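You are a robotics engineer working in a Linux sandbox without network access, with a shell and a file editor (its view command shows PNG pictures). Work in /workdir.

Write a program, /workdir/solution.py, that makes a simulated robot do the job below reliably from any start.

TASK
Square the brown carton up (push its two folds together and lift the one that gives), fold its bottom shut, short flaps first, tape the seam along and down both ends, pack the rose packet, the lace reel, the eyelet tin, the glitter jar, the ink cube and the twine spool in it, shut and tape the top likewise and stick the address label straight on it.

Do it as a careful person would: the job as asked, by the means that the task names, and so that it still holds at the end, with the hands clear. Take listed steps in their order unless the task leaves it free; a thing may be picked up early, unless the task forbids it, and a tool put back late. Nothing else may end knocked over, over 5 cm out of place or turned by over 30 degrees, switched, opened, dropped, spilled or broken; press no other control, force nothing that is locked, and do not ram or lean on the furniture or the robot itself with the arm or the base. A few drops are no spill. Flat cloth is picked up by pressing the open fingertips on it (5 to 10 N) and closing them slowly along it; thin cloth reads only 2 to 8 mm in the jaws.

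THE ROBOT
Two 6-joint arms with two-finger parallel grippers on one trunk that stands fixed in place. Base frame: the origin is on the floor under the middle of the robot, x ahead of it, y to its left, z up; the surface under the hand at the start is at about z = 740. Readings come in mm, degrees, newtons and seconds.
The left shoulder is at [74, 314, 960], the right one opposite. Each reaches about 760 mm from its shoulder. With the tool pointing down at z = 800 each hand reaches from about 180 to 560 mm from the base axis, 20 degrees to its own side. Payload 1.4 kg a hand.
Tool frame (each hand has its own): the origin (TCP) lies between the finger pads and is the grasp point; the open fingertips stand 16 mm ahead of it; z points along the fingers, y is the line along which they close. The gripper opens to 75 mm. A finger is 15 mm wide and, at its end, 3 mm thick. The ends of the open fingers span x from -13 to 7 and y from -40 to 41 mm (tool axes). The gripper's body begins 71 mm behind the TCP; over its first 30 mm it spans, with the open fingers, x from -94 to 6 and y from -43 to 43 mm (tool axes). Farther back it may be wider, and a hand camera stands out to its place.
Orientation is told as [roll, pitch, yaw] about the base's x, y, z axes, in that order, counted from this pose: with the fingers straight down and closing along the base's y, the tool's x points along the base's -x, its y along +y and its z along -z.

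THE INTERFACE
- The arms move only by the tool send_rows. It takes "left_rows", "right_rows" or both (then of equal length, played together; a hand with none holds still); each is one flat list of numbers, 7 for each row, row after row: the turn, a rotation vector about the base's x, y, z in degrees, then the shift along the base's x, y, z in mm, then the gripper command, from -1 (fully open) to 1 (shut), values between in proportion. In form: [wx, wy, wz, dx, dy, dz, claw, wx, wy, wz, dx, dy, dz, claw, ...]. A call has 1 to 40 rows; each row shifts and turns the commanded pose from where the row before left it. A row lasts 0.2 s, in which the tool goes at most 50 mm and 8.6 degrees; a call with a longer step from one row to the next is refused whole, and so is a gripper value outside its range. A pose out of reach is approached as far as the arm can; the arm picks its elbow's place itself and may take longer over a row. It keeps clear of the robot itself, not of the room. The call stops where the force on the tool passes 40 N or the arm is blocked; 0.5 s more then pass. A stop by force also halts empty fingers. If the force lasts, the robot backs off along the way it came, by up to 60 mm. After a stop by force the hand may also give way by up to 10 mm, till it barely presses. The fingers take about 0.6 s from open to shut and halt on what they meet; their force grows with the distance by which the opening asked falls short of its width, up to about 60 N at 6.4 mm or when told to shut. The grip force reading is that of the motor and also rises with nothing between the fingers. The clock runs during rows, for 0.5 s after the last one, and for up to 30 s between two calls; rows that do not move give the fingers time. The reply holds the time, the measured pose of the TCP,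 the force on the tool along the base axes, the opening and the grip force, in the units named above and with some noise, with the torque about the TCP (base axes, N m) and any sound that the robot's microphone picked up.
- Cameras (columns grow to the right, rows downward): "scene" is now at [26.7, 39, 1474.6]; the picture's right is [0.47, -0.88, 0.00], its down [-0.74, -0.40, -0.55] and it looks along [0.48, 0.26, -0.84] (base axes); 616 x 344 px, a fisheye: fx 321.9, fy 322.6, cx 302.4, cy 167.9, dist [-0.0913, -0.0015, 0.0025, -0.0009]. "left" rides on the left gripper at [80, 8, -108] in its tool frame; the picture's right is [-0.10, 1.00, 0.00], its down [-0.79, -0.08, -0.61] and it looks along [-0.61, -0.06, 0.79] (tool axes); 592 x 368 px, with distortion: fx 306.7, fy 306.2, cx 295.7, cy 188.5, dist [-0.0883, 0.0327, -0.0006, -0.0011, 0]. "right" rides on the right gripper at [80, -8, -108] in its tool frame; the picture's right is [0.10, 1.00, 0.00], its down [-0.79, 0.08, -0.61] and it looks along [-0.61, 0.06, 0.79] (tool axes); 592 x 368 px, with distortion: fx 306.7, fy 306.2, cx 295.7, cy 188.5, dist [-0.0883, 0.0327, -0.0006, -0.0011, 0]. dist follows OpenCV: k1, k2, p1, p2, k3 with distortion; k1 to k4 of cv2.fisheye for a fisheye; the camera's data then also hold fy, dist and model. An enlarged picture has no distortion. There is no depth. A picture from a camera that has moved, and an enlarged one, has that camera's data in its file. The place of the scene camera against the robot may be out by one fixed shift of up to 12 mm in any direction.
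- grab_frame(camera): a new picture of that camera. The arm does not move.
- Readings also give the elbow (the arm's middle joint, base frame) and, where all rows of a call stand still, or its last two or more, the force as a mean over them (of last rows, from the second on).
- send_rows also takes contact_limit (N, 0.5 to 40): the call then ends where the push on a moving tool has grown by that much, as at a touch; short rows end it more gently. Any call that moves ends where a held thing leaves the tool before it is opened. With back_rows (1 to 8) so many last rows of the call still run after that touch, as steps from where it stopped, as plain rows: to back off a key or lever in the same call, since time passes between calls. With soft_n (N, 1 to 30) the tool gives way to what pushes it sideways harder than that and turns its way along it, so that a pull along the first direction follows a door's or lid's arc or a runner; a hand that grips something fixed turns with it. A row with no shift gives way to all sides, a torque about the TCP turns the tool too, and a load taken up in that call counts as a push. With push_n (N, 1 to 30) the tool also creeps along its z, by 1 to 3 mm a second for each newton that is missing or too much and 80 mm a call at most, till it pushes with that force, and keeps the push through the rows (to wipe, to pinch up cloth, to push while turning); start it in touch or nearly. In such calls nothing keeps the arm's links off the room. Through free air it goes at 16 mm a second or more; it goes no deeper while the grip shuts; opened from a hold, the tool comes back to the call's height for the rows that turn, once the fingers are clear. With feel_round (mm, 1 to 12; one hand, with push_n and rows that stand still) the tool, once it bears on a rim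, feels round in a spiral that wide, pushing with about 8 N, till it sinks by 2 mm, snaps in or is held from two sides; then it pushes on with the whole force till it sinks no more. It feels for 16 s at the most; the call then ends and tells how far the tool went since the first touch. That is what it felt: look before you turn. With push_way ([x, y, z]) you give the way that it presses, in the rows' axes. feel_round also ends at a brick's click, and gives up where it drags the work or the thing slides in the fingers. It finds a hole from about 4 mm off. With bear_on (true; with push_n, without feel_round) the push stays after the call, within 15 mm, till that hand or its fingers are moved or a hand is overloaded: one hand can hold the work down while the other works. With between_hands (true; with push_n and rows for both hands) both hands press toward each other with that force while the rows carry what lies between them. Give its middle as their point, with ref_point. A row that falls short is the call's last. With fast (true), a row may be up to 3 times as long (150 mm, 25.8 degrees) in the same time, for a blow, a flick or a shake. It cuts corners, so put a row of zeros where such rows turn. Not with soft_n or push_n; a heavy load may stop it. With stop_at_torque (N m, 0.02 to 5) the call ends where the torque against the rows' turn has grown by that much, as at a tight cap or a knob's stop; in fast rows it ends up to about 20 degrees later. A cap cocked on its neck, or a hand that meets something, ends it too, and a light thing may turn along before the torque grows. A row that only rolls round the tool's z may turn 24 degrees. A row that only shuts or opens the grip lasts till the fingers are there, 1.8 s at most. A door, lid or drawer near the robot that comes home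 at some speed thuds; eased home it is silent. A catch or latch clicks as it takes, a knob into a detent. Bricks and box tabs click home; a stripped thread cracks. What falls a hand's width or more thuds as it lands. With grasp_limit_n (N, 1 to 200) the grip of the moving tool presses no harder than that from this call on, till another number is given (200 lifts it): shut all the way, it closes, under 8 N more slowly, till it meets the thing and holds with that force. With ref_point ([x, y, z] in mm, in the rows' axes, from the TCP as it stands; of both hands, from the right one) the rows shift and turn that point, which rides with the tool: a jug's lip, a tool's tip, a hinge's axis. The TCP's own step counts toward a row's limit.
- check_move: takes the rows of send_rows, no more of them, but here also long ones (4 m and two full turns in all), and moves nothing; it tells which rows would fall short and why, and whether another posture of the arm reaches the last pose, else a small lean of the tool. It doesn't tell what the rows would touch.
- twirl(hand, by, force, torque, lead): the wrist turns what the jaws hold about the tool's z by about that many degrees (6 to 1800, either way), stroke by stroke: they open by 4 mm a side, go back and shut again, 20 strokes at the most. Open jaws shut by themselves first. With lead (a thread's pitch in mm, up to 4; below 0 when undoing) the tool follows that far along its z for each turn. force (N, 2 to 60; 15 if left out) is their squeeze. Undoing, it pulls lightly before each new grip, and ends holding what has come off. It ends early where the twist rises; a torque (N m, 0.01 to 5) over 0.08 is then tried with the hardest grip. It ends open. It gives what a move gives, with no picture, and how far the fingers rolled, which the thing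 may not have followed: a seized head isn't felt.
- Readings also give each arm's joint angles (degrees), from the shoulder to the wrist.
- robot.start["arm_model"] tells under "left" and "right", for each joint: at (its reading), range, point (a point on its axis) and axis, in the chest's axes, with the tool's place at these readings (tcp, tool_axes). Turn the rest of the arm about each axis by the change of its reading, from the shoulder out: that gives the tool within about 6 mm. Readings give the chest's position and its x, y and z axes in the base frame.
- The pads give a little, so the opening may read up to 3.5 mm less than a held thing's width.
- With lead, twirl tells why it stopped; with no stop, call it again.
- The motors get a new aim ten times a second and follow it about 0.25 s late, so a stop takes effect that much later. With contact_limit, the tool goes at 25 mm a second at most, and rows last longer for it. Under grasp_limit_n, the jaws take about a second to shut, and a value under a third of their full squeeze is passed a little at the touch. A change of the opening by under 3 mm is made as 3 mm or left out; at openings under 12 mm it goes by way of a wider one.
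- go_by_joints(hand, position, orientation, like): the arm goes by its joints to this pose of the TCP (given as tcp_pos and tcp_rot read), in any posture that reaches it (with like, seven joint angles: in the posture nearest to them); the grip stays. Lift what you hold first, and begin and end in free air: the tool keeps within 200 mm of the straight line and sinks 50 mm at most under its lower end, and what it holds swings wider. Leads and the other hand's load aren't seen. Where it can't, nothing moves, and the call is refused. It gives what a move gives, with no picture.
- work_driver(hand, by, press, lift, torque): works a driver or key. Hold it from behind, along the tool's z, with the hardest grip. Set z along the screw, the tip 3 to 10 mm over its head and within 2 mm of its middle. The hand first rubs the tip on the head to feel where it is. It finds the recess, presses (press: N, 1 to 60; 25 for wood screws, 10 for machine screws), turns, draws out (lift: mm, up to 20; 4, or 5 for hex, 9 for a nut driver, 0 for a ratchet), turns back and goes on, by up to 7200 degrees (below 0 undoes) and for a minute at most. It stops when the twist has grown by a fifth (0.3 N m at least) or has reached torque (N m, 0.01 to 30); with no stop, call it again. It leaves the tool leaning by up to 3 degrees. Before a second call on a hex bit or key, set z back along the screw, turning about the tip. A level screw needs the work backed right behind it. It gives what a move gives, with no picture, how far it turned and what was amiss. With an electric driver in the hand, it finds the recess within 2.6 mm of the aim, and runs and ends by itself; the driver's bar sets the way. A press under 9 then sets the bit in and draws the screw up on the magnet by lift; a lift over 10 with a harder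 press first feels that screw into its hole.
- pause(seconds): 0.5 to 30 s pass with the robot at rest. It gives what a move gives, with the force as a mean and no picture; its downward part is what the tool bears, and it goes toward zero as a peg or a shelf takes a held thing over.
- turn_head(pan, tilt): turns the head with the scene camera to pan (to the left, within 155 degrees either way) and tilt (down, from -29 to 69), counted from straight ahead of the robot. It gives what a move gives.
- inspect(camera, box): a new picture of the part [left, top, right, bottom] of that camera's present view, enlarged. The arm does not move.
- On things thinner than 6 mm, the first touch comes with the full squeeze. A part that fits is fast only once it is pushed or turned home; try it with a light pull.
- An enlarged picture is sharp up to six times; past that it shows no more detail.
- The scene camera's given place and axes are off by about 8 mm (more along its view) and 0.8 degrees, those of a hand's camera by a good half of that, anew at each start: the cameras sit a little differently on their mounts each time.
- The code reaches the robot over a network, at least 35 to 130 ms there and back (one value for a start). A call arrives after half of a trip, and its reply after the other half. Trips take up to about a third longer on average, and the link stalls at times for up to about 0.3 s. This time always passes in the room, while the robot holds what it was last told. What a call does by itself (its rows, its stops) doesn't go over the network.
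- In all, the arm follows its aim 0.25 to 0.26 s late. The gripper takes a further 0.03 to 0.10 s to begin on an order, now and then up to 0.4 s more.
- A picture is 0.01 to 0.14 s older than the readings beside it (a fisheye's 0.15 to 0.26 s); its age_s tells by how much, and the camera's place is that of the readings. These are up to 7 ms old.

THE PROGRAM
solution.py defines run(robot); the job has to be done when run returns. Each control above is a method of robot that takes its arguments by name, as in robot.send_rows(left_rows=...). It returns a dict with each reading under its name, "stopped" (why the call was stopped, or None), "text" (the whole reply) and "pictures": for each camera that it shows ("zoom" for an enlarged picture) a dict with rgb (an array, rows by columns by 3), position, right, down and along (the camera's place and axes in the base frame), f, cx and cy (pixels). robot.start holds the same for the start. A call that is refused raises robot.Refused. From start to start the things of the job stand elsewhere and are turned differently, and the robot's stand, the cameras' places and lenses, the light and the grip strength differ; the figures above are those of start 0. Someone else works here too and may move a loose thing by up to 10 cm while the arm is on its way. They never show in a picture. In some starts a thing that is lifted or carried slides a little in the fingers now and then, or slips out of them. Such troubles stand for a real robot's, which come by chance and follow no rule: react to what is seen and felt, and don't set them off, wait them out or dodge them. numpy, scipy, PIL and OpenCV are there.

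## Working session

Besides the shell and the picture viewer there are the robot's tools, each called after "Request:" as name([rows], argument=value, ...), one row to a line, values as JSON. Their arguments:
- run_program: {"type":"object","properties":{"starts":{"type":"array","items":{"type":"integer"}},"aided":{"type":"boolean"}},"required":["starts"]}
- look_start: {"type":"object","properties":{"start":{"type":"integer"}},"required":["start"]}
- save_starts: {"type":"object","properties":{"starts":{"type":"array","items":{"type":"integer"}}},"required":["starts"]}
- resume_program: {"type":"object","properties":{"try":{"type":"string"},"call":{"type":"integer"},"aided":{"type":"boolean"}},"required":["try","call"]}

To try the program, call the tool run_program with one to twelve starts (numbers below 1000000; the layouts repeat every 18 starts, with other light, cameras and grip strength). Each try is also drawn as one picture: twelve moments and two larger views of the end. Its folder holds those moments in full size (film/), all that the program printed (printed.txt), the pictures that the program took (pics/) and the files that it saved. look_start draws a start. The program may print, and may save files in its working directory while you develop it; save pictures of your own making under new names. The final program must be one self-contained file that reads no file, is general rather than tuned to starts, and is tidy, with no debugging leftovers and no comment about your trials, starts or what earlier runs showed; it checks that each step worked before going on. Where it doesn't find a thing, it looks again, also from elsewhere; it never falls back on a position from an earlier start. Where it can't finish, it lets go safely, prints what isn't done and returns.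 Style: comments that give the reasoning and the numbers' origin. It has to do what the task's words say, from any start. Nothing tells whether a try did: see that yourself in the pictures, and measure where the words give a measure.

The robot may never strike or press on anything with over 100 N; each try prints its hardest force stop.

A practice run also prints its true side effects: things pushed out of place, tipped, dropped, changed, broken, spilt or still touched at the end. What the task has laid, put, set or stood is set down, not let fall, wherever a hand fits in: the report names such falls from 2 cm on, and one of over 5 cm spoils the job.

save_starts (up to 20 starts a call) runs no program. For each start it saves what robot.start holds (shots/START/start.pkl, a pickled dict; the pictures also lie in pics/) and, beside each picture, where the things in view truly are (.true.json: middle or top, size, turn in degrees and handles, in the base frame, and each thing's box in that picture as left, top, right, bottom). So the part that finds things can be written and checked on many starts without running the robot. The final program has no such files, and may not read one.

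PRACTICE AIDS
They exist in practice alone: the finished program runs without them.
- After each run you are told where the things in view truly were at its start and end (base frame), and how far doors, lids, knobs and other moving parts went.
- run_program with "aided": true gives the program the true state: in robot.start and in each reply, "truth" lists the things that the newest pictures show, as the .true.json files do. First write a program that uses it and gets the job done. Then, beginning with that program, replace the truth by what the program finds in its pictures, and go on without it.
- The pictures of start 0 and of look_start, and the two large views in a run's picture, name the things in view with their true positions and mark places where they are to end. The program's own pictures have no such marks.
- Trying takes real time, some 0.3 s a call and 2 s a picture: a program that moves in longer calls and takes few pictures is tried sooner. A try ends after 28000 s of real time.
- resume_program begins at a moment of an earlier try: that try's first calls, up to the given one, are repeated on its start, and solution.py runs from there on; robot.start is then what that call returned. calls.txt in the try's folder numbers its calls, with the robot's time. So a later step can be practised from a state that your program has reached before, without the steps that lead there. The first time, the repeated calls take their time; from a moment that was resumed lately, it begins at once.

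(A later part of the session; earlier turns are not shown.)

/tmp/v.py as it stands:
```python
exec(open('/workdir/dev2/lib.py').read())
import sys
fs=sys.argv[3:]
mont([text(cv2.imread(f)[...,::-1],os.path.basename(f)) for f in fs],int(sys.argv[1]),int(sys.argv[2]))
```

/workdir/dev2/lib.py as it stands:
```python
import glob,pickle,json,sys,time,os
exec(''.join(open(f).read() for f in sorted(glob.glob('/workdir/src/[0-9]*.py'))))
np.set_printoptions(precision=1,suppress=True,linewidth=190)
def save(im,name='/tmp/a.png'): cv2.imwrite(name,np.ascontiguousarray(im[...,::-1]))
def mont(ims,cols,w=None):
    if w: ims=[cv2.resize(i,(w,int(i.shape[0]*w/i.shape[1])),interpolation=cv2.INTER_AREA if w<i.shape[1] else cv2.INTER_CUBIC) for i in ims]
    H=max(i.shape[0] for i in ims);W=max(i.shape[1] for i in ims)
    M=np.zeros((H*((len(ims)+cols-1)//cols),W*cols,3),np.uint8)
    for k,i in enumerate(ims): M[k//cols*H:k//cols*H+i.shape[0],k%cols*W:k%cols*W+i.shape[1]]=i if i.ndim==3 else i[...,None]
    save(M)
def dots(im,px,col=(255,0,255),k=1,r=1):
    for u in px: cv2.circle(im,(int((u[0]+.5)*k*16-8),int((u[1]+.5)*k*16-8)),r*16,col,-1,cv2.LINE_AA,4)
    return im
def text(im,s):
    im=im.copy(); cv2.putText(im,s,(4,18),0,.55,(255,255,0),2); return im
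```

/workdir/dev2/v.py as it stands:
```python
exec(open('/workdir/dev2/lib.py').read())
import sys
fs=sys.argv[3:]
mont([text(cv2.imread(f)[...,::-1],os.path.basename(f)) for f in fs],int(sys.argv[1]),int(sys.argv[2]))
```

```bash
cd /workdir; cat dev2/stage.py; cat dev2/mk.py; cat dev2/s1.py; ls runs | tail -14; dev2/lg 089_start22 200 | head -80
```

```text
TRIES=2
ABBR=lambda n:''.join(w[0] for w in n.split()[2:])
_follow=Rig.follow
def follow(s,paths,**k):
    try: return _follow(s,paths,**k)
    finally:
        if VERBOSE[0]: log('    f',s.robot.n,*[f'{a.name[0]} {a.aim.tip} F{a.aim.force} lag{a.lag} read{vec(*s.reply[a.name+"_wrist_force"]).round()} w{a.width}' for a in paths],*s.sounds[follow.n:]); follow.n=len(s.sounds)
follow.n=0; Rig.follow=follow; VERBOSE=[False]
def loud(f):
    def g(j):
        VERBOSE[0]=True
        try: f(j)
        finally: VERBOSE[0]=False
    return g
class Dev(TOP):
    pics=0
    def mark(s,word):
        spy=s.rig.robot
        if not spy.truth: log('  @',word,spy.n); return
        r=spy.grab_frame(camera='scene'); cv2.imwrite(f'm{spy.n:03d}_{word}.png',r['pictures']['scene']['rgb'][...,::-1]); c=spy.now.get('brown carton')
        log('  @',word,spy.n,'t%.0f'%spy.clock,*((c['centre'],c['yaw'],c['tilt']) if c else ()),*['%s=%g'%(ABBR(k),t['now']) for k,t in spy.now.items() if k.startswith('brown carton') and 'now' in t and abs(t['now'])>2 and k[13:]!='back wall'],
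            *[f'| {a.name[0]} {a.lag} F{vec(*s.rig.reply[a.name+"_wrist_force"]).round()} w{a.width}' for a in s.rig.arms if np.abs(a.joints-PARKED).max()>6])
    def see_flat_carton(s):
        p=super().see_flat_carton(); log('  flat',p.centre[:2],round(p.yaw,1),s.rig.robot.now.get('brown carton',{}).get('centre')); return p
    def see_carton(s,*a,**k):
        expected=s.carton
        try: c=super().see_carton(*a,**k)
        finally:
            if hasattr(s.eyes,'seen'):
                v,px,good=s.eyes.seen; im=v.rgb.copy()
                for p,g in zip(px,good): cv2.circle(im,(int(p[0]+.5),int(p[1]+.5)),1,(0,255,255) if g else (255,0,0),-1)
                cv2.imwrite(f'c{s.rig.robot.n:03d}.png',im[...,::-1]); pickle.dump(freeze(dict(view=v,expected=expected,a=a,hues=s.eyes.table_hues,q=[x.reading for x in s.rig.arms])),open(f'c{s.rig.robot.n:03d}.pkl','wb')); del s.eyes.seen
        log('  see',s.rig.robot.n,c.place.centre[:2],'%.1f corner %.1f'%(c.place.yaw,c.corner),vec(*c.short),vec(*c.long),'on end'*c.on_end,'score %.2f'%s.eyes.score,'off %.0f %.0f'%expected.place.off(c.place)); s.mark('seen'); return c
    def pick(s,g):
        ok=super().pick(g); log('  pick',g.thing.name,g.arm.name,g.pitch,ok,g.arm.width,'score %.2f'%s.eyes.score,s.rig.robot.n); return ok
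    def attempt(s,step,*a,**k):
        r=super().attempt(step,*a,tries=TRIES); log(' ok',step.__name__,s.rig.robot.n,'t%.0f'%s.rig.robot.clock); return r
    def withdraw(s):
        log(*[l.strip()[19:60] for l in traceback.format_exc().splitlines() if l.startswith('  File')][1:]); s.mark('trouble'); super().withdraw()
    def still_there(s,arm,thing):
        old=thing.place; ok=super().still_there(arm,thing)
        if not ok or thing is s.gun: log('  still',thing.name,ok,'score %.2f'%s.eyes.score,'off %.0f %.0f'%old.off(thing.place))
        return ok
    def survey(s):
        super().survey(); pickle.dump(freeze(s.view),open('survey.pkl','wb'))
    def taped_share(s):
        r=super().taped_share(); log('  tape share %.2f'%r,'rips',s.rig.heard('rip')); return r
    def put(s,g,p): super().put(g,p); log('  put',p.centre[:2])
    def drag(s,arm,a,b,*k): log('  drag',a.centre[:2],round(a.yaw,1),b.centre[:2],round(b.yaw,1),k); loud(lambda j:TOP.drag(s,arm,a,b,*k))(s)
def print(*a): log('PRINT',*a)
def checkpoint(job,name):
    drop=lambda d,*k:{a:b for a,b in d.items() if a not in k}
    e=drop(vars(job.eyes),'seen'); e['latest']={}
    S=dict(job=drop(vars(job),'views','view'),rig=drop(vars(job.rig),'reply'),eyes=e,arms=[vars(a) for a in job.rig.arms],n=job.rig.robot.n,name=name,truth=job.rig.robot.truth)
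    pickle.dump(freeze(S),open(f'k_{name}.pkl','wb')); log('==',name,'call',S['n'],'t%.0f'%job.rig.robot.clock)
def play(robot,stages):
    spy=Spy(robot); job=Dev(spy); t0=time.time(); first=0
    if STATE: import zlib; D=restore(job,pickle.loads(zlib.decompress(base64.b64decode(STATE)))); spy.n=D['n']
    stages=stages(job)
    if STATE:
        first=[k for k,_ in stages].index(FIRST) if FIRST else [k for k,_ in stages].index(D['name'])+1
    try:
        for name,f in stages[first:]:
            f(job); checkpoint(job,name)
            if name==LAST: break
    except Exception: log('\n'.join([l[:200] for l in traceback.format_exc().splitlines() if l.startswith('  File') or not l.startswith(' ')][-6:])); job.mark('fail'); checkpoint(job,'fail')
    log('real %.0f'%(time.time()-t0))
def _look(s,word):
    v=s.eyes.take(s.right); n=s.rig.robot.n; cv2.imwrite(f'h{n:03d}_{word}.png',v.rgb[...,::-1]); t=s.rig.robot.now.get('red tape gun')
    pickle.dump(freeze(dict(view=v,pose=s.right.pose,gun=t,hues=s.eyes.table_hues)),open(f'h{n:03d}.pkl','wb'))
    log('  look',word,n,'lag',s.right.lag,'w',s.right.width,*((t['centre'],t['handles'],t['yaw'],t['tilt']) if t else ()))
def _rolled(s,grip,u,z,e,F,drift):
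    O,G=grip.gun_in(s.right.pose); p=s.seam(); d=(O+G@ROLLER-p(0,0,s.carton.top))@p.axes; r=s.rig
    log('   %3d %6.1f %5.1f %2d %-8s-> u %6.1f v %4.1f z %5.1f e %4.1f'%(r.robot.n,u,z,e,F,*d,np.degrees(np.arcsin(-G[2,0]))),drift,'L',s.left.lag.round(),*[l.split('heard')[1] for l in r.sounds[_rolled.n:]]); _rolled.n=len(r.sounds)
_rolled.n=0; Dev.look=_look; Dev.rolled=_rolled
def _packed(s,thing,v,found):
    n=s.rig.robot.n; cv2.imwrite(f'p{n:03d}.png',v.rgb[...,::-1]); box=s.crosswise(); T=s.rig.robot.now
    pickle.dump(freeze(dict(view=v,box=box,truth=T,hues=s.eyes.table_hues,name=thing.name)),open(f'p{n:03d}.pkl','wb'))
    c=T.get('brown carton inside'); log('  found',thing.name,n,found and (found.centre-box.centre)@box.axes,'score %.2f'%s.eyes.score)
    if c: o=Place(vec(*(c.get('centre') or c.get('top'))),-90+wrap(c['yaw']+90,180)); log('  truly',*[f"| {i.name[-4:]} {(vec(*T[i.name]['centre'])-o(0,0,FLOOR+i.height/2))@o.axes} {T[i.name]['tilt']}" for i in s.items if i.name in T and norm((T[i.name]['centre']-o.centre)[:2])<130])
Dev.packed=_packed
#!/usr/bin/env python3
"mk.py STAGES.py [last] [run checkpoint]: joins src and the harness into solution.py"
import sys,glob,base64,zlib,re,pickle,py_compile
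a=sys.argv[1:]; src=''.join(open(f).read() for f in sorted(glob.glob('/workdir/src/[0-9]*.py')))
top=re.findall(r'^class (\w+)',src,re.M)[-1]; state=''
if len(a)>3:
    raw=open(f'/workdir/runs/{a[2]}/k_{a[3]}.pkl','rb').read(); state=base64.b64encode(zlib.compress(raw)).decode(); print('resume',a[2],'call',dict(pickle.loads(raw)[1])['n'])
d='/workdir/dev2/'
open('/workdir/solution.py','w').write(src+open(d+'spy.py').read()+f'TOP={top}\nLAST={a[1] if len(a)>1 else None!r}\nSTATE={state!r}\nFIRST={a[4] if len(a)>4 else None!r}\n'+open(d+'stage.py').read()+open(d+'s1.py').read()+(open(d+a[0]).read() if a[0]!='s1.py' else ''))
py_compile.compile('/workdir/solution.py',doraise=True)
NAMES=['find','room','square','bottom','over','tin','reel','packet','spool','jar','cube','top','gun','label']
def show(j):
    j.rig.park(); c=j.carton; v=j.eyes.take(around=[c.place(a,b,z) for a in(-170,170) for b in(-130,130) for z in (TABLE,c.top)]); cv2.imwrite(f'z{j.rig.robot.n:03d}.png',v.rgb[...,::-1])
def run(robot):
    play(robot,lambda j:[(n,lambda j,f=f:f()) for n,(_,f) in zip(NAMES,j.steps())]+[('show',show)]+MORE)
MORE=[]
080_start1
080_start2
081_start3
081_start4
082_start3
083_start3
084_start3
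085_start3
086_start3
087_start3
088_start14
088_start5
089_start22
089_start26
 ok calibrate 69 t123
 ok survey 78 t130
== find call 78 t130
  drag [ 609.  -106.5] 86.5 [ 620. -155.] 14.5 (((0, 0, 774.0), np.float64(-53.2521029005082), 40), 5)
  drag [ 630.  -151.5] 53.2 [ 624. -112.] 18.4 (((0, 0, 774.0), np.float64(-58.66297169652766), 55), 5)
  drag [ 630.5 -151.5] 53.2 [ 624.5 -111.5] 18.5 (((0, 0, 774.0), np.float64(-58.44490990206951), 55), 5)
  drag [ 630. -152.] 53.3 [ 624.5 -111.5] 18.5 (((0, 0, 774.0), np.float64(-58.44490990206951), 55), 5)
  drag [ 631.5 -152.5] 53.2 [ 624.5 -111.5] 18.5 (((0, 0, 774.0), np.float64(-58.645623705328816), 55), 5)
  pick lace reel left 0 True 53.0 score 0.83 146
  put [281. 280.]
  pick ink cube left 0 True 49.9 score 0.43 158
  put [457. 256.]
  drag [ 630.  -151.5] 53.6 [ 624.5 -111.5] 18.5 (((0, 0, 774.0), np.float64(-58.645623705328816), 55), 5)
  drag [ 630.5 -152. ] 53.2 [ 624.5 -111.5] 18.5 (((0, 0, 774.0), np.float64(-58.645623705328816), 55), 5)
  still rose packet False score 0.73 off 0 0
  drag [ 630.  -151.5] 53.2 [ 625.  -111.5] 18.5 (((0, 0, 774.0), np.float64(-58.6516599359029), 55), 5)
  drag [ 630.5 -152. ] 53.2 [ 625.  -111.5] 18.5 (((0, 0, 774.0), np.float64(-58.6516599359029), 55), 5)
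  flat [428.2 -89. ] -96.2 [413.0, -99.0, 742.0]
  drag [428.2 -89. ] -96.2 [417. -30.] -90.0 (((110.0, -70, 753.0), np.float64(146.5715213674914), 40), 8)
  flat [484.3 -69.5] -120.7 [469.0, -81.0, 742.0]
  drag [484.3 -69.5] -120.7 [417. -30.] -90.0 (((110.0, -70, 753.0), np.float64(158.14458346540692), 40), 8)
  flat [442.5 -37.9] -100.0 [429.0, -49.0, 742.0]
  drag [442.5 -37.9] -100.0 [417. -30.] -90.0 (((110.0, -70, 753.0), np.float64(150.7709151710085), 40), 8)
  flat [433.3 -32.8] -95.4 [420.0, -44.0, 742.0]
  drag [433.3 -32.8] -95.4 [417. -30.] -90.0 (((110.0, -70, 753.0), np.float64(149.04955374675208), 40), 8)
  flat [426.5 -30.3] -92.6 [413.0, -41.0, 742.0]
  drag [ 632.  -152.5] 52.8 [ 615.  -121.5] 17.8 (((0, 0, 774.0), np.float64(-58.651659935902906), 48), 5)
  drag [ 631.5 -152. ] 53.2 [ 615. -122.] 17.8 (((0, 0, 774.0), np.float64(-58.87573220882865), 48), 5)
  drag [ 632.5 -152.5] 53.2 [ 615. -122.] 17.8 (((0, 0, 774.0), np.float64(-58.87573220882865), 48), 5)
  drag [ 632.5 -152.5] 53.2 [ 615. -122.] 17.8 (((0, 0, 774.0), np.float64(-58.87573220882865), 48), 5)
  drag [ 633.5 -152.5] 53.2 [ 615. -122.] 17.8 (((0, 0, 774.0), np.float64(-58.87573220882865), 48), 5)
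PRINT At 667 s: the rose packet cannot be got out of the way.
 line 1632, in make_room
  @ trouble 349 t667 [413.0, -41.0, 742.0] -94.0 0
  drag [ 632.5 -152.5] 53.2 [ 615.5 -122. ] 17.8 (((0, 0, 774.0), np.float64(-58.88174083884142), 48), 5)
  drag [ 633.5 -153. ] 53.2 [ 615.5 -122. ] 17.8 (((0, 0, 774.0), np.float64(-58.88174083884142), 48), 5)
  drag [ 633. -153.] 53.2 [ 615.5 -122. ] 17.8 (((0, 0, 774.0), np.float64(-58.88174083884142), 48), 5)
  drag [ 633. -153.] 53.2 [ 615.5 -122.5] 17.7 (((0, 0, 774.0), np.float64(-58.90509132637582), 48), 5)
  drag [ 632.5 -152. ] 53.2 [ 615.5 -122.5] 17.7 (((0, 0, 774.0), np.float64(-58.90509132637582), 48), 5)
  drag [ 632.5 -153.5] 53.2 [ 615.5 -122.5] 17.7 (((0, 0, 774.0), np.float64(-58.90509132637582), 48), 5)
  drag [ 633. -153.] 53.6 [ 615.5 -122.5] 17.7 (((0, 0, 774.0), np.float64(-58.90509132637582), 48), 5)
  drag [ 633.  -153.5] 53.6 [ 615.5 -122.5] 17.7 (((0, 0, 774.0), np.float64(-58.90509132637582), 48), 5)
  drag [ 633.5 -152.5] 53.2 [ 615.5 -122.5] 17.7 (((0, 0, 774.0), np.float64(-58.90509132637582), 48), 5)
  drag [ 632.5 -153. ] 53.6 [ 615.5 -122.5] 17.7 (((0, 0, 774.0), np.float64(-59.10580512963512), 48), 5)
  flat [426.5 -30.3] -92.6 [413.0, -41.0, 742.0]
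  drag [ 632.5 -153. ] 53.6 [ 615.5 -122.5] 17.7 (((0, 0, 774.0), np.float64(-59.10580512963512), 48), 5)
  drag [ 633.5 -153.5] 53.6 [ 616.  -122.5] 17.7 (((0, 0, 774.0), np.float64(-58.91107240558334), 48), 5)
  drag [ 632.5 -153.5] 53.6 [ 616.  -122.5] 17.7 (((0, 0, 774.0), np.float64(-59.11178620884264), 48), 5)
  drag [ 633.5 -153.5] 53.6 [ 616.  -122.5] 17.7 (((0, 0, 774.0), np.float64(-59.11178620884264), 48), 5)
  drag [ 633.5 -153.5] 53.6 [ 616. -123.] 17.7 (((0, 0, 774.0), np.float64(-59.13512866750188), 48), 5)
PRINT At 1058 s: the rose packet cannot be got out of the way.
 line 1632, in make_room
  @ trouble 550 t1058 [413.0, -41.0, 742.0] -94.0 0
  File "solution.py", line 2720, in <lambda>
  File "solution.py", line 2560, in <lambda>
  File "solution.py", line 2671, in attempt
  File "solution.py", line 1264, in attempt
  File "solution.py", line 1632, in make_room
<run_path>.Trouble: the rose packet cannot be got out of the way
  @ fail 551 t1058 [413.0, -41.0, 742.0] -94.0 0
== fail call 551 t1058
real 1034
```

```bash
cd /workdir; head -45 runs/089_start22/out.txt | cut -c1-220; ls runs/089_start22 runs/089_start22/film; ls runs/089_start22/pics | head -70 | tail -40
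```

```text
 ok calibrate 69 t123
 ok survey 78 t130
== find call 78 t130
  drag [ 609.  -106.5] 86.5 [ 620. -155.] 14.5 (((0, 0, 774.0), np.float64(-53.2521029005082), 40), 5)
    f 81 r [ 613.5 -103.6  786.5] F[0. 0. 0.] lag[-1.  -0.4 -0.3] read[-4. -1.  0.] w69.0
    f 82 r [ 613.5 -103.6  776.5] F[ 0.  0. -3.] lag[-0.7 -0.6  0.8] read[2. 0. 3.] w69.0
    f 83 r [ 612.7 -104.1  777.3] F[ 0.  0. -5.] lag[ 0.6 -0.7  0.2] read[1. 1. 5.] w69.0
    f 84 r [ 624.2 -158.4  777.3] F[ 0.4 -2.  -5. ] lag[-0.8  3.5 -0.3] read[-4.  0.  5.] w69.0
    f 85 r [ 624.2 -158.4  777.3] F[ 0.9 -3.2 -5. ] lag[-0.1 -0.4  0.3] read[0. 1. 3.] w69.0
    f 86 r [ 621.9 -157.   783. ] F[0. 0. 0.] lag[ 0.1 -0.1 -1.6] read[ 5.  2. -1.] w69.0
    f 87 r [ 601.6 -140.7  832.1] F[0. 0. 0.] lag[ 0.6 -0.3 -2.6] read[ 4.  2. -0.] w69.0
  drag [ 630.  -151.5] 53.2 [ 624. -112.] 18.4 (((0, 0, 774.0), np.float64(-58.66297169652766), 55), 5)
    f 92 r [ 634.  -151.9  787.7] F[0. 0. 0.] lag[0.8 0.2 0.1] read[-6. -1.  2.] w74.9
    f 93 r [ 634.  -151.9  777.7] F[ 0.  0. -3.] lag[-0.3  0.2  0.7] read[ 0. -1.  4.] w74.9
    f 94 r [ 633.7 -151.7  778.5] F[ 0.  0. -5.] lag[ 0.6 -0.5  0.5] read[-1. -0.  5.] w74.9
    f 95 r [ 627.1 -114.6  778.5] F[-0.4  2.  -5. ] lag[-4.7  7.8 -9.3] read[2. 2. 0.] w74.9
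    f 96 r [ 627.1 -114.6  778.5] F[ 1.7 -0.2 -5. ] lag[-2.8  3.1 -7.1] read[ 7.  5. -2.] w74.9
    f 97 r [ 627.1 -114.6  778.5] F[ 3.6 -1.7 -5. ] lag[-0.7  0.  -5.5] read[-1.  0. -1.] w74.9
    f 98 r [ 623.5 -112.1  777.6] F[0. 0. 0.] lag[ 0.1  0.6 -2.1] read[ 3.  2. -1.] w74.9
    f 99 r [598.2 -90.8 818.8] F[0. 0. 0.] lag[-0.3  0.7 -2.4] read[ 0. -2. -1.] w74.9
  drag [ 630.5 -151.5] 53.2 [ 624.5 -111.5] 18.5 (((0, 0, 774.0), np.float64(-58.44490990206951), 55), 5)
    f 104 r [ 634.5 -151.9  787.7] F[0. 0. 0.] lag[-0.2 -0.1  0.3] read[-4. -1.  1.] w74.9
    f 105 r [ 634.5 -151.9  777.7] F[ 0.  0. -3.] lag[-0.4  0.2  0.8] read[-2. -1.  4.] w74.9
    f 106 r [ 634.1 -151.7  778.5] F[ 0.  0. -5.] lag[0.1 0.  0.6] read[ 2. -0.  4.] w74.9
    f 107 r [ 627.6 -114.1  778.5] F[-0.4  2.  -5. ] lag[-6.6  7.2 -9.4] read[-3. -2.  1.] w74.9
    f 108 r [ 627.6 -114.1  778.5] F[ 2.   0.1 -5. ] lag[-3.4  4.4 -8.2] read[1. 1. 1.] w74.9
    f 109 r [ 627.6 -114.1  778.5] F[ 4.2 -1.9 -5. ] lag[-0.3 -0.1 -4.6] read[ 5.  4. -2.] w74.9
    f 110 r [ 624.4 -111.8  778.6] F[0. 0. 0.] lag[-0.3  0.9 -1.8] read[ 7.  4. -3.] w74.9
    f 111 r [599.  -90.5 819.7] F[0. 0. 0.] lag[-0.9  0.9 -1.3] read[ 7.  6. -2.] w74.9
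  drag [ 630. -152.] 53.3 [ 624.5 -111.5] 18.5 (((0, 0, 774.0), np.float64(-58.44490990206951), 55), 5)
    f 116 r [ 634.  -152.4  787.7] F[0. 0. 0.] lag[-1.6 -0.5 -0.1] read[-6. -2.  2.] w74.9
    f 117 r [ 634.  -152.4  787.7] F[0. 0. 0.] lag[1.  0.3 1.7] read[-3. -1.  1.] w74.9
    f 118 r [ 634.  -152.4  787.7] F[0. 0. 0.] lag[0.7 0.2 0.1] read[ 5.  1. -1.] w74.9
    f 119 r [ 634.  -152.4  777.7] F[ 0.  0. -3.] lag[0.4 0.5 0.3] read[-1. -1.  5.] w74.9
    f 120 r [ 634.4 -151.9  778.1] F[ 0.  0. -5.] lag[0.2 0.2 0.6] read[1. 1. 4.] w74.9
    f 121 r [ 627.6 -114.1  778.1] F[-0.3  2.  -5. ] lag[ -7.6   7.6 -10.7] read[-4. -3.  0.] w74.9
    f 122 r [ 627.6 -114.1  778.1] F[ 2.1  0.2 -5. ] lag[-3.4  4.6 -7.2] read[-2. -2.  1.] w74.9
    f 123 r [ 627.6 -114.1  778.1] F[ 4.3 -1.9 -5. ] lag[-0.3  0.9 -3.6] read[ 1. -0.  0.] w74.9
    f 124 r [ 624.4 -110.8  779.1] F[0. 0. 0.] lag[-0.5 -0.1 -2.7] read[ 4.  1. -3.] w74.9
    f 125 r [599.  -89.5 820.3] F[0. 0. 0.] lag[-0.5  0.3 -1.7] read[ 8.  7. -2.] w74.9
  drag [ 631.5 -152.5] 53.2 [ 624.5 -111.5] 18.5 (((0, 0, 774.0), np.float64(-58.645623705328816), 55), 5)
    f 130 r [ 635.5 -152.9  787.7] F[0. 0. 0.] lag[-0.2 -0.7  0.8] read[-5. -2.  2.] w74.9
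    f 131 r [ 635.5 -152.9  777.7] F[ 0.  0. -3.] lag[-0.8 -0.8  0.6] read[-1. -1.  4.] w74.9
    f 132 r [ 634.7 -153.7  778.3] F[ 0.  0. -5.] lag[ 0.1 -0.8  0.7] read[ 1. -0.  3.] w74.9
    f 133 r [ 627.6 -114.1  778.3] F[-0.4  2.  -5. ] lag[-6.   8.3 -9.8] read[-3. -2.  0.] w74.9
runs/089_start22:
calls.txt
film
film.png
k_fail.pkl
k_find.pkl
m349_trouble.png
m550_trouble.png
m551_fail.png
out.txt
pics
printed.txt
solution.py
survey.pkl

runs/089_start22/film:
00_0s.png
01_46s.png
02_88s.png
03_150s.png
04_240s.png
05_341s.png
06_485s.png
07_600s.png
08_703s.png
09_875s.png
10_979s.png
11_1059s.png
032_left.json
032_left.png
035_left.json
035_left.png
037_left.json
037_left.png
040_left.json
040_left.png
042_left.json
042_left.png
045_left.json
045_left.png
050_right.json
050_right.png
052_right.json
052_right.png
055_right.json
055_right.png
057_right.json
057_right.png
059_right.json
059_right.png
062_right.json
062_right.png
064_right.json
064_right.png
067_right.json
067_right.png
069_right.json
069_right.png
071_right.json
071_right.png
074_right.json
074_right.png
076_right.json
076_right.png
079_right.json
079_right.png
081_right.json
081_right.png
```

```bash
cd /workdir; python3 dev2/v.py 2 800 runs/089_start22/film/00_0s.png runs/089_start22/film/03_150s.png runs/089_start22/film/04_240s.png runs/089_start22/film/06_485s.png runs/089_start22/film/07_600s.png runs/089_start22/m349_trouble.png
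```

```text
(no output)
```

View /tmp/a.png

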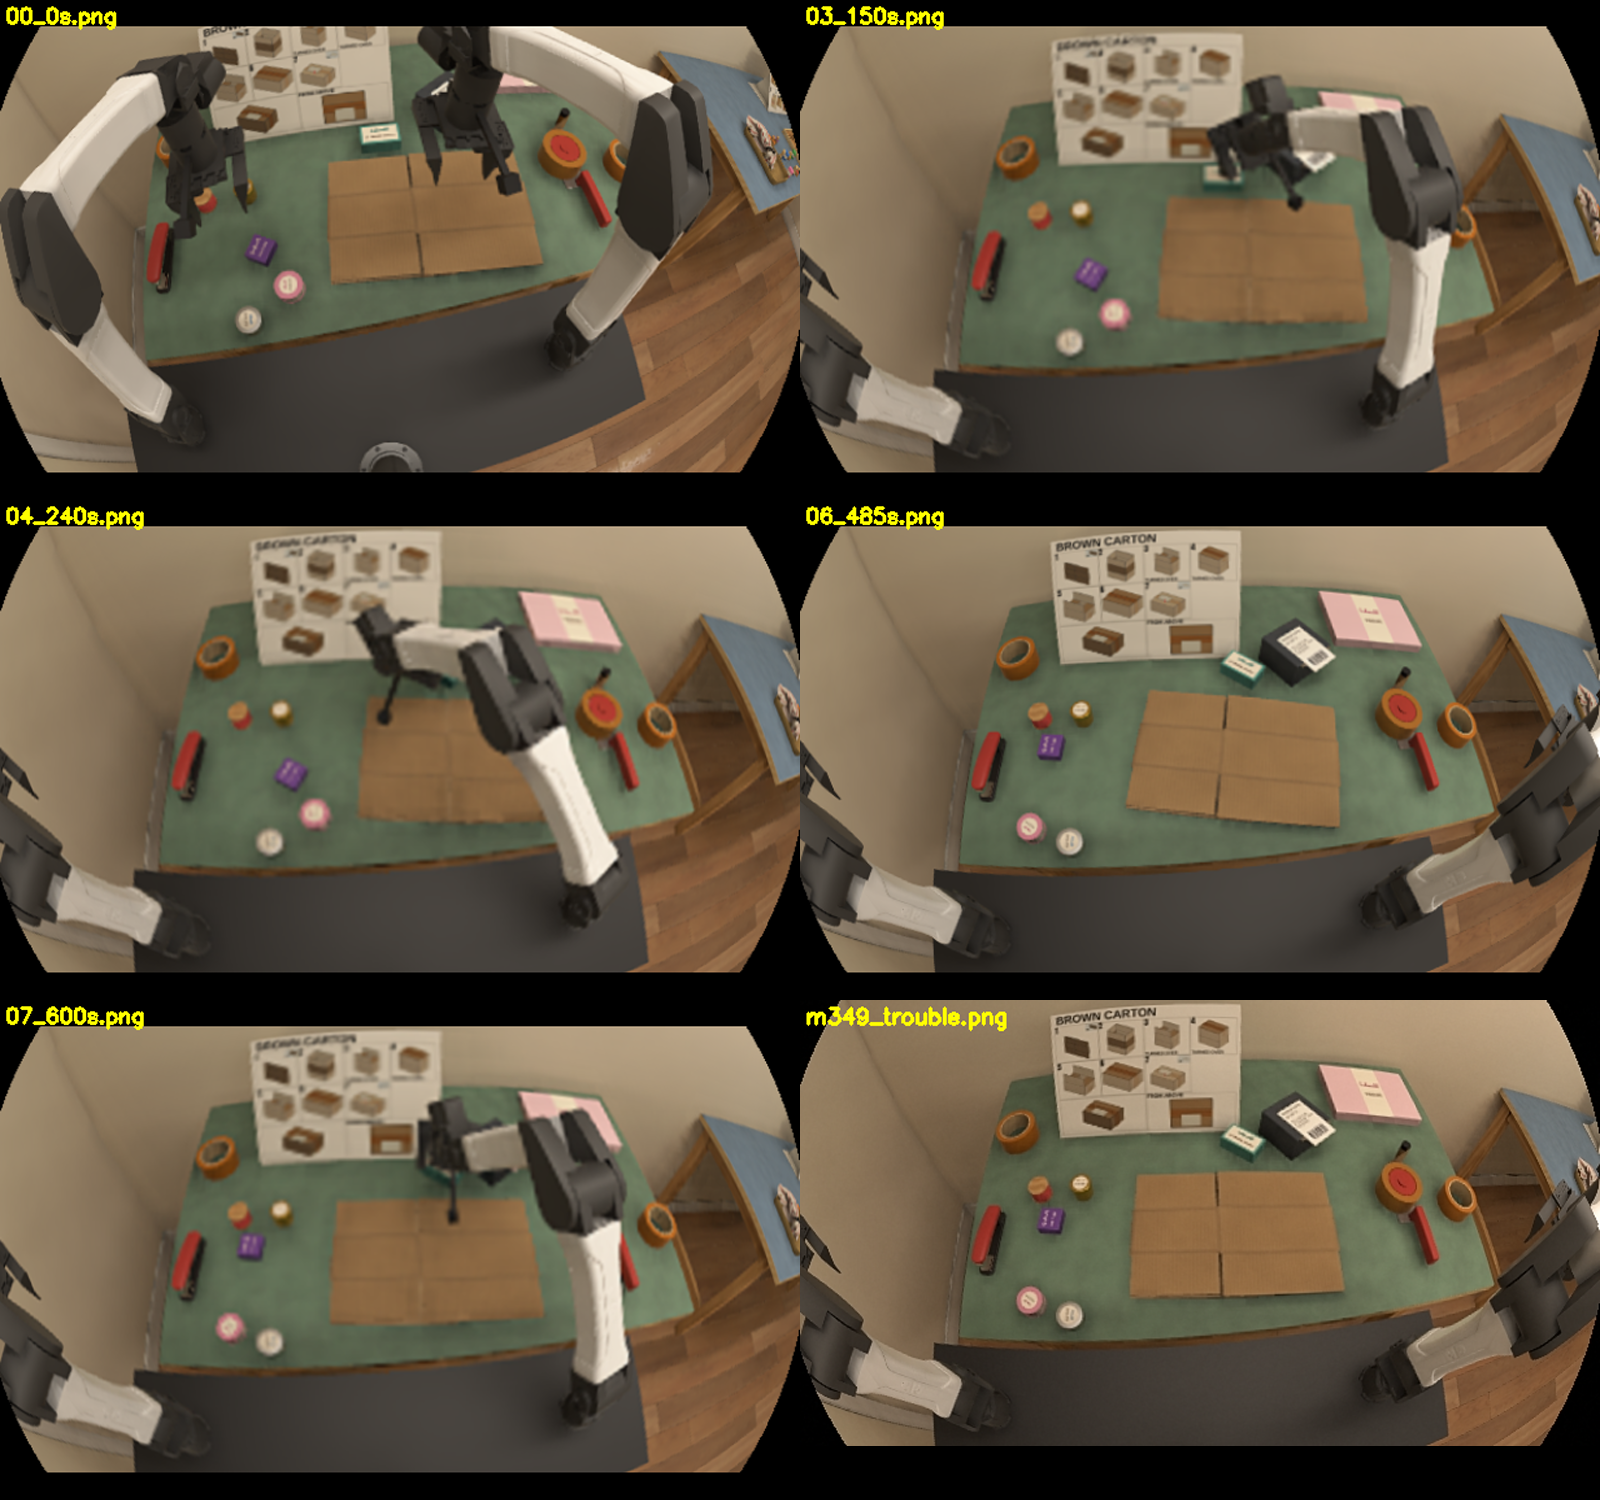

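```bash
cd /workdir; grep -n -A12 "drag \[428" runs/089_start22/out.txt | cut -c1-200; grep -n -A10 "drag \[484" runs/089_start22/out.txt | cut -c1-200;  grep -n -A9 "drag \[ 632.  -152.5\] 52.8" runs/089_start22/out.txt | cut -c1-200; grep -h "drag" runs/08[5-9]*/out.txt runs/08[01]*/out.txt | grep -v "^  drag \[ 63" | cut -c1-160; cat runs/089_start22/printed.txt | tail -30 | cut -c1-300
```

```text
97:  drag [428.2 -89. ] -96.2 [417. -30.] -90.0 (((110.0, -70, 753.0), np.float64(146.5715213674914), 40), 8)
98-    f 225 r [ 350.1 -186.6  765.5] F[0. 0. 0.] lag[-0.6  2.1  1. ] read[-1. -1.  1.] w74.9
99-    f 226 r [ 350.1 -186.6  765.5] F[0. 0. 0.] lag[ 0.6 -0.  -0.2] read[-1.  0.  1.] w74.9
100-    f 227 r [ 350.1 -186.6  755.5] F[ 0.  0. -3.] lag[-0.7 -0.7  0.9] read[-4. -1. 10.] w74.9
101-    f 228 r [ 349.5 -187.3  756.4] F[ 0.  0. -8.] lag[0.7 0.9 0.9] read[ 1. -0.  5.] w74.9
102-    f 229 r [ 350.  -135.5  756.4] F[-0.   3.2 -8. ] lag[ 1.6 -0.6 -0.2] read[-1. -1.  5.] w74.9
103-    f 230 r [ 350.  -138.5  761.5] F[0. 0. 0.] lag[ 1.4  0.5 -0. ] read[ 2.  2. -2.] w74.9
104-    f 231 r [ 335.6 -160.3  810.7] F[0. 0. 0.] lag[ 1.8 -0.1  0. ] read[ 2.  0. -2.] w74.9
105-  flat [484.3 -69.5] -120.7 [469.0, -81.0, 742.0]
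106-  drag [484.3 -69.5] -120.7 [417. -30.] -90.0 (((110.0, -70, 753.0), np.float64(158.14458346540692), 40), 8)
107-    f 236 r [ 372.2 -125.1  765.5] F[0. 0. 0.] lag[-1.1  1.5  1. ] read[-2. -1.  1.] w74.9
108-    f 237 r [ 372.2 -125.1  765.5] F[0. 0. 0.] lag[ 0.   0.9 -0.3] read[-1. -0.  3.] w74.9
109-    f 238 r [ 372.2 -125.1  755.5] F[ 0.  0. -3.] lag[1.3 0.7 0.6] read[-4. -1.  8.] w74.9
106:  drag [484.3 -69.5] -120.7 [417. -30.] -90.0 (((110.0, -70, 753.0), np.float64(158.14458346540692), 40), 8)
107-    f 236 r [ 372.2 -125.1  765.5] F[0. 0. 0.] lag[-1.1  1.5  1. ] read[-2. -1.  1.] w74.9
108-    f 237 r [ 372.2 -125.1  765.5] F[0. 0. 0.] lag[ 0.   0.9 -0.3] read[-1. -0.  3.] w74.9
109-    f 238 r [ 372.2 -125.1  755.5] F[ 0.  0. -3.] lag[1.3 0.7 0.6] read[-4. -1.  8.] w74.9
110-    f 239 r [ 373.6 -124.4  756.1] F[ 0.  0. -8.] lag[1.4 0.2 0.9] read[-3.  0.  9.] w74.9
111-    f 240 r [ 349.  -135.   756.1] F[-2.9 -1.3 -8. ] lag[4.4 2.1 1.2] read[1. 2. 7.] w74.9
112-    f 241 r [ 349.  -135.   756.1] F[-4.3 -2.3 -8. ] lag[3.6 1.5 0.7] read[2. 2. 8.] w74.9
113-    f 242 r [ 349.  -135.   756.1] F[-5.3 -3.1 -8. ] lag[3.4 1.7 0.8] read[4. 1. 9.] w74.9
114-    f 243 r [ 349.  -135.   756.1] F[-6.4 -4.  -8. ] lag[2.6 1.6 0.8] read[4. 1. 9.] w74.9
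115-    f 244 r [ 349.  -135.   756.1] F[-7.2 -4.8 -8. ] lag[1.8 1.2 0.8] read[4. 2. 7.] w74.9
116-    f 245 r [ 349.8 -136.4  762.2] F[0. 0. 0.] lag[ 1.2  0.6 -1.3] read[ 0.  1. -2.] w74.9
148:  drag [ 632.  -152.5] 52.8 [ 615.  -121.5] 17.8 (((0, 0, 774.0), np.float64(-58.651659935902906), 48), 5)
149-    f 285 r [ 636.7 -153.   787.2] F[0. 0. 0.] lag[-2.2  0.8  0.2] read[-4. -1.  1.] w74.9
150-    f 286 r [ 636.7 -153.   787.2] F[0. 0. 0.] lag[0.7 0.5 0.5] read[-0. -0. -0.] w74.9
151-    f 287 r [ 636.7 -153.   777.2] F[ 0.  0. -3.] lag[1.2 0.9 0.7] read[-2. -0.  4.] w74.9
152-    f 288 r [ 637.9 -152.1  777.9] F[ 0.  0. -5.] lag[1.3 0.1 0.5] read[-3. -1.  4.] w74.9
153-    f 289 r [ 618.5 -124.6  777.9] F[-1.1  1.7 -5. ] lag[-7.9  6.8 -9.5] read[4. 2. 0.] w74.9
154-    f 290 r [ 618.5 -124.6  777.9] F[ 1.3 -0.2 -5. ] lag[-4.6  3.2 -7.5] read[1. 1. 0.] w74.9
155-    f 291 r [ 618.5 -124.6  777.9] F[ 3.6 -1.7 -5. ] lag[-0.4  0.  -3.7] read[-1.  0.  0.] w74.9
156-    f 292 r [ 615.6 -122.3  779.2] F[0. 0. 0.] lag[ 0.1  0.9 -2.7] read[ 3.  1. -1.] w74.9
157-    f 293 r [ 592.8 -102.7  824.3] F[0. 0. 0.] lag[-0.3  1.  -2.8] read[-7. -4. -0.] w74.9
  drag [427.  -3.] 0.0 [327. -22.] 0.2 (((0, 0, 778.0), np.float64(42.538111090297676), 20), 5)
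  drag [ 501.7 -159.8] -89.3 [458. -30.] -90.0 (((110.0, -70, 753.0), np.float64(115.53868908042257), 20), 8)
  drag [469.2 -42.9] -94.7 [458. -30.] -90.0 (((110.0, -70, 753.0), np.float64(125.48712308589556), 20), 8)
  drag [364.6 -84.6] -95.7 [405. -20.] -90.0 (((110.0, -70, 753.0), np.float64(150.03262686864912), 20), 8)
  drag [383.  -66.1] -95.4 [405. -20.] -90.0 (((110.0, -70, 753.0), np.float64(130.1895765359634), 20), 8)
  drag [403.6 -31.7] -92.5 [405. -20.] -90.0 (((110.0, -70, 753.0), np.float64(129.78253470090064), 20), 8)
  drag [ 609.  -106.5] 86.5 [ 620. -155.] 14.5 (((0, 0, 774.0), np.float64(-53.2521029005082), 40), 5)
  drag [428.2 -89. ] -96.2 [417. -30.] -90.0 (((110.0, -70, 753.0), np.float64(146.5715213674914), 40), 8)
  drag [484.3 -69.5] -120.7 [417. -30.] -90.0 (((110.0, -70, 753.0), np.float64(158.14458346540692), 40), 8)
  drag [442.5 -37.9] -100.0 [417. -30.] -90.0 (((110.0, -70, 753.0), np.float64(150.7709151710085), 40), 8)
  drag [433.3 -32.8] -95.4 [417. -30.] -90.0 (((110.0, -70, 753.0), np.float64(149.04955374675208), 40), 8)
  drag [ 442.9 -187.2] -105.8 [408. -30.] -90.0 (((110.0, -70, 753.0), np.float64(145.02433958843991), 40), 8)
  drag [429.  -39.6] -97.2 [408. -30.] -90.0 (((110.0, -70, 753.0), np.float64(130.1246484053773), 40), 8)
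  drag [457.1  11.7] -78.0 [422. -10.] -90.0 (((110.0, -70, 753.0), np.float64(122.41641811948192), 20), 75.0, 8)
  drag [437.1 -61.3] -86.8 [414. -10.] -90.0 (((110.0, -70, 753.0), np.float64(124.22800264131966), 20), 75.0, 8)
  drag [423.  -13.3] -91.0 [414. -10.] -90.0 (((110.0, -70, 753.0), np.float64(129.33280974392636), 20), 75.0, 8)
  drag [422.4 -12.4] -91.1 [414. -10.] -90.0 (((110.0, -70, 753.0), np.float64(129.42841120817678), 20), 75.0, 8)
  drag [473.2   0.8] -76.3 [409.  10.] -90.0 (((110.0, -70, 753.0), np.float64(121.98314589139791), 20), 75.0, 8)
  drag [ 610. -107.] 86.1 [ 620.  -165.5] 19.5 (((0, 0, 774.0), np.float64(-36.26026451526424), 40), 30, 5)
  drag [ 623. -161.] 51.3 [ 623.5 -160. ] 14.0 (((0, 0, 774.0), np.float64(-18.855627595429624), 40), 30, 5)
  drag [ 629.5 -159. ] 50.9 [ 619.5 -158.5] 14.0 (((0, 0, 774.0), np.float64(-18.33406085815394), 40), 30, 5)
  drag [ 625.5 -160. ] 47.3 [ 616. -169.] 14.0 (((0, 0, 774.0), np.float64(-16.995139643255644), 40), 30, 5)
  drag [ 622.  -168.5] 40.2 [ 622.5 -157. ] 13.3 (((0, 0, 774.0), np.float64(-13.140243384377246), 40), 30, 5)
  drag [ 622.  -158.5] 33.9 [ 622.5 -157. ] 14.3 (((0, 0, 774.0), np.float64(-9.788322869946917), 40), 30, 5)
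  drag [427.6 -89.7] -96.2 [414. -30.] -90.0 (((110.0, -70, 753.0), np.float64(126.65796660405603), 20), 75.0, 8)
  drag [ 627.5 -157.5] 29.1 [ 618.5 -156. ] 14.2 (((0, 0, 774.0), np.float64(-7.483380439915181), 40), 30, 5)
  drag [ 624. -157.] 26.0 [ 614.5 -165.5] 14.4 (((0, 0, 774.0), np.float64(-6.36970284691072), 40), 30, 5)
  drag [ 622.5 -164. ] 20.1 [ 621. -163.] 13.7 (((0, 0, 774.0), np.float64(-3.37469502781415), 30), 30, 5)
  drag [ 621. -164.] 20.1 [ 621.5 -163. ] 13.7 (((0, 0, 774.0), np.float64(-3.3805744582034976), 40), 30, 5)
  drag [ 626.5 -162. ] 19.3 [ 616. -161.] 13.8 (((0, 0, 774.0), np.float64(-2.816854625742536), 40), 30, 5)
  drag [ 621. -163.] 14.9 [ 620.  -161.5] 13.9 (((0, 0, 774.0), np.float64(-0.8819835571767776), 30), 30, 5)
  drag [ 622. -162.] 14.8 [ 613.  -170.5] 13.9 (((0, 0, 774.0), np.float64(-1.1776901414444687), 40), 30, 5)
  drag [ 619.  -169.5] 14.0 [ 618.  -158.5] 13.3 (((0, 0, 774.0), np.float64(-0.050802268358907554), 30), 30, 5)
  drag [ 619.5 -159.5] 13.4 [ 619. -159.] 14.2 (((0, 0, 774.0), np.float64(0.19389879437805213), 30), 30, 5)
  drag [ 619.5 -159.5] 13.7 [ 620.5 -158.5] 14.2 (((0, 0, 774.0), np.float64(-0.02104112671385927), 40), 30, 5)
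  drag [ 626.  -158.5] 14.0 [ 616.5 -156.5] 14.2 (((0, 0, 774.0), np.float64(0.06421479880218861), 40), 30, 5)
  drag [ 621.5 -156. ] 14.0 [ 621.5 -105. ] 14.5 (((0, 0, 774.0), np.float64(2.4101668572839205), 40), 30, 5)
  drag [ 625.5 -105. ] 14.8 [ 615.5 -163.5] 19.2 (((0, 0, 774.0), np.float64(-0.6641812632130879), 40), 30, 5)
  drag [ 623. -162.] 18.8 [ 623. -161.] 13.9 (((0, 0, 774.0), np.float64(-2.639797302736053), 40), 30, 5)
  drag [ 624.  -160.5] 18.8 [ 614.5 -159. ] 14.0 (((0, 0, 774.0), np.float64(-2.4405585248916175), 40), 30, 5)
  drag [ 620. -159.] 16.1 [ 619. -158.] 14.3 (((0, 0, 774.0), np.float64(-1.1027212489654996), 30), 30, 5)
  drag [ 620.5 -157.5] 16.1 [ 620.5 -157. ] 14.3 (((0, 0, 774.0), np.float64(-1.0730107912754754), 40), 30, 5)
  drag [ 623.5 -157. ] 15.7 [ 614.  -165.5] 14.4 (((0, 0, 774.0), np.float64(-1.4061491588969108), 40), 30, 5)
  drag [ 619.  -165.5] 14.4 [ 619. -154.] 13.7 (((0, 0, 774.0), np.float64(-0.24812914070535363), 30), 30, 5)
```

```bash
cd /workdir; python3 dev2/v.py 2 800 runs/089_start22/film/04_240s.png runs/089_start22/film/05_341s.png runs/089_start22/pics/1[0-2]*right.png; ls runs/089_start22/pics/*.png | wc -l;  cat dev2/p1.py dev2/off.py dev2/w2.py
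```

```text
122
exec(open('/workdir/dev2/off.py').read())
def surveyed(n,cls):
    k=sorted(glob.glob(f'/workdir/runs/*_start{n}/k_find.pkl'))
    if k and os.path.exists(os.path.dirname(k[-1])+'/survey.pkl'):
        job,D=loadjob(k[-1],n,cls); S=thaw(pickle.load(open(os.path.dirname(k[-1])+'/survey.pkl','rb')),{})
        job.rig.park=lambda *a:None; job.eyes.survey=lambda:S; job.survey(); return job
    f=glob.glob(f'/workdir/runs/05[45]_start{n}/D.pkl')
    if f: job,D=loadjob(f[0],n,cls); S=job.view; S.arm=None
    else:
        rig,eyes,D=load(f'/workdir/dev2/S/S{n}.pkl',n); job=cls(rig.robot); eyes=job.eyes; eyes.corrected=lambda v:v; eyes.latest['scene']=D['whole']
        eyes.learn_table([D['whole']],grid(np.arange(300,620,10),np.arange(-500,360,10),[TABLE]).reshape(-1,3)); S=eyes.stitch(D['tiles'],(170,-820),(830,570)); job.carton=Carton(D['place'],True,2)
    for a in job.rig.arms: a.reading=PARKED.copy(); a.aim=None; a.aim=a.pose
    job.rig.park=lambda *a:None; job.eyes.survey=lambda:S; job.note_carton(job.carton); job.survey(); return job
class Fake(Squaring):
    def pick(s,g): s.ev.append('%s:%s%d'%(g.thing.name[-3:],g.arm.name[0],g.pitch)); return True
    def put(s,g,p): s.note(g.thing,p)
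    def still_there(s,*a): return True
    def look_for(s,t): pass
    def drag(s,arm,a,b,plan,f):
        s.ev.append('DRAG%s%d(%.0f,%.0f)'%(arm.name[0],plan[2],*a.off(b)))
        if f>6: s.note_carton(s.carton.but(place=b))
    def see_flat_carton(s): return s.carton.place
def draw(job):
    k=2.2; xs,ys=np.arange(800,150,-k),np.arange(600,-500,-k); im=job.eyes.plan_view(job.view,xs,ys).copy(); P=lambda p:(int((600-p[1])/k),int((800-p[0])/k))
    def box(b,c): cv2.polylines(im,[np.array([P(b.centre+b.axes@(b.half*(a,d,0))) for a,d in((-1,-1),(1,-1),(1,1),(-1,1))])],True,c,1)
    for b in job.keep_out()[4:]: box(b,(255,0,0))
    for t in job.items:
        for b in t.blocks(): box(b,(0,0,255))
        cv2.putText(im,t.name[-3:],P(t.place.centre+[0,25,0]),0,.4,(255,255,255))
    return im
if __name__=='__main__':
    ims=[]
    for n in map(int,sys.argv[1:]):
        job=surveyed(n,Fake); job.ev=[]; job.rig.travel=lambda *a:None; t=time.time()
        try: job.make_room()
        except Trouble as e: job.ev.append(str(e))
        later=[(i.name[-3:],[g.pitch for g in job.grasps(job.left,i,i.place)][:1]) for i in job.items]
        print(n,job.flat_place.centre[:2],job.work[1].round(),' '.join(job.ev),'%.0fs'%(time.time()-t),' '.join(f'{a}{b}' for a,b in later),flush=True); ims.append(text(draw(job),str(n)))
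    mont(ims,3)
exec(open('/workdir/dev2/lib.py').read())
_src=open('/workdir/dev2/spy.py').read().replace("_out = open('out.txt', 'w')","_out=sys.stdout"); exec(_src)
def load(path,n=0):
    class R: start=pickle.load(open(f'/workdir/shots/{n%18}/start.pkl','rb'))
    rig=Rig(R); eyes=(Eyes if 'Eyes' in globals() else Cameras)(rig)
    D=thaw(pickle.load(open(path,'rb')),{'left':rig.left,'right':rig.right,'@rig':rig,'@eyes':eyes,'@spy':R})
    return rig,eyes,D
def ring(place):
    o,n=flat_outline(); return place.centre+((o+n*25)*[1,1,0]+TABLE*EZ)@place.axes.T
NAMES=['rose packet','lace reel','eyelet tin','glitter jar','ink cube','twine spool']
def truth_map(t,place):
    "maps true xy/yaw into my frame, given the carton in both"
    d=place.yaw-t['yaw']; return lambda o,key='centre': Place(place.centre+turn(EZ,d)@(at_height(np.ravel(o[key]),0)-at_height(t['centre'],0)),o.get('yaw',0)+d)
def loadjob(path,n=0,cls=None):
    class R: start=pickle.load(open(f'/workdir/shots/{n%18}/start.pkl','rb'))
    job=(cls or globals().get('Job') or Setup)(R); D=restore(job,pickle.load(open(path,'rb'))); return job,D
exec(open('/workdir/dev2/off.py').read())
arm=Arm('left',1)
def cloud(aim,w):
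    q,m=arm.solve(aim.tip,aim.axes); tip,ax,P,A=arm.chain(q); h=w/2; out={}
    T=lambda p:tip+np.array(p,float)@ax.T
    out['cam']=(T([(80,8,-124)]),16)
    out['rail']=(T([(x,y,z) for x in(-94,6) for y in(-43,43) for z in(-77,-100)]),0)
    out['base']=(T([(x,s*(h+25),z) for x in(-88,6) for s in(-1,1) for z in(-62,-85)]),0)
    out['mot']=(T([(-44+33*cos(a),33*sin(a),z) for a in range(0,360,30) for z in (-110,-140,-165)]),0)
    e1=unit(P[4]-P[3]); e2=np.cross(A[4],e1)
    out['j5']=(np.array([P[4]+t*A[4]+30*(cos(a)*e1+sin(a)*e2) for t in np.arange(30,101,10) for a in range(0,360,20)]),0)
    return out,m
def clear(box,aim,w):
    C,m=cloud(aim,w); R={}
    for k,(p,r) in C.items():
        l=(p-box(0,0,0))@box.axes; inside=np.minimum(120-np.abs(l[:,0]),85-np.abs(l[:,1])); above=l[:,2]-(TABLE+189)
        d=np.where(above>0,np.hypot(np.maximum(inside,0),above),inside); R[k]=d.min()-r
    R['reach']=m*2
    return R
def hand(box,u,v,z,pitch,roll,yaw):
    ax=turn(box.u,roll)@leaning(heading(box.yaw+yaw),pitch)
    return Aim(box(u,v,z)+ax@vec(3,0,9),ax)
if __name__=='__main__':
    box=Place(vec(347,-30,0),-90)
    for H,w in((26,60),(38,52)):
      for rolls in ((0,),(0,3,6),):
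        print('H',H,'rolls',rolls)
        for v in (18,8,0,-10,-20):
            row=[]
            for u in (-25,-12,0,12,25,37):
                best=max((min(clear(box,hand(box,u,v,FLOOR+H-8,p,r,y),w).values()),p,r,y) for p in range(-10,26,2) for r in rolls for y in(-10,0,10,20))
                row.append('%4.0f(%3d,%d,%3d)'%best)
            print('%4d'%v,*row)
```

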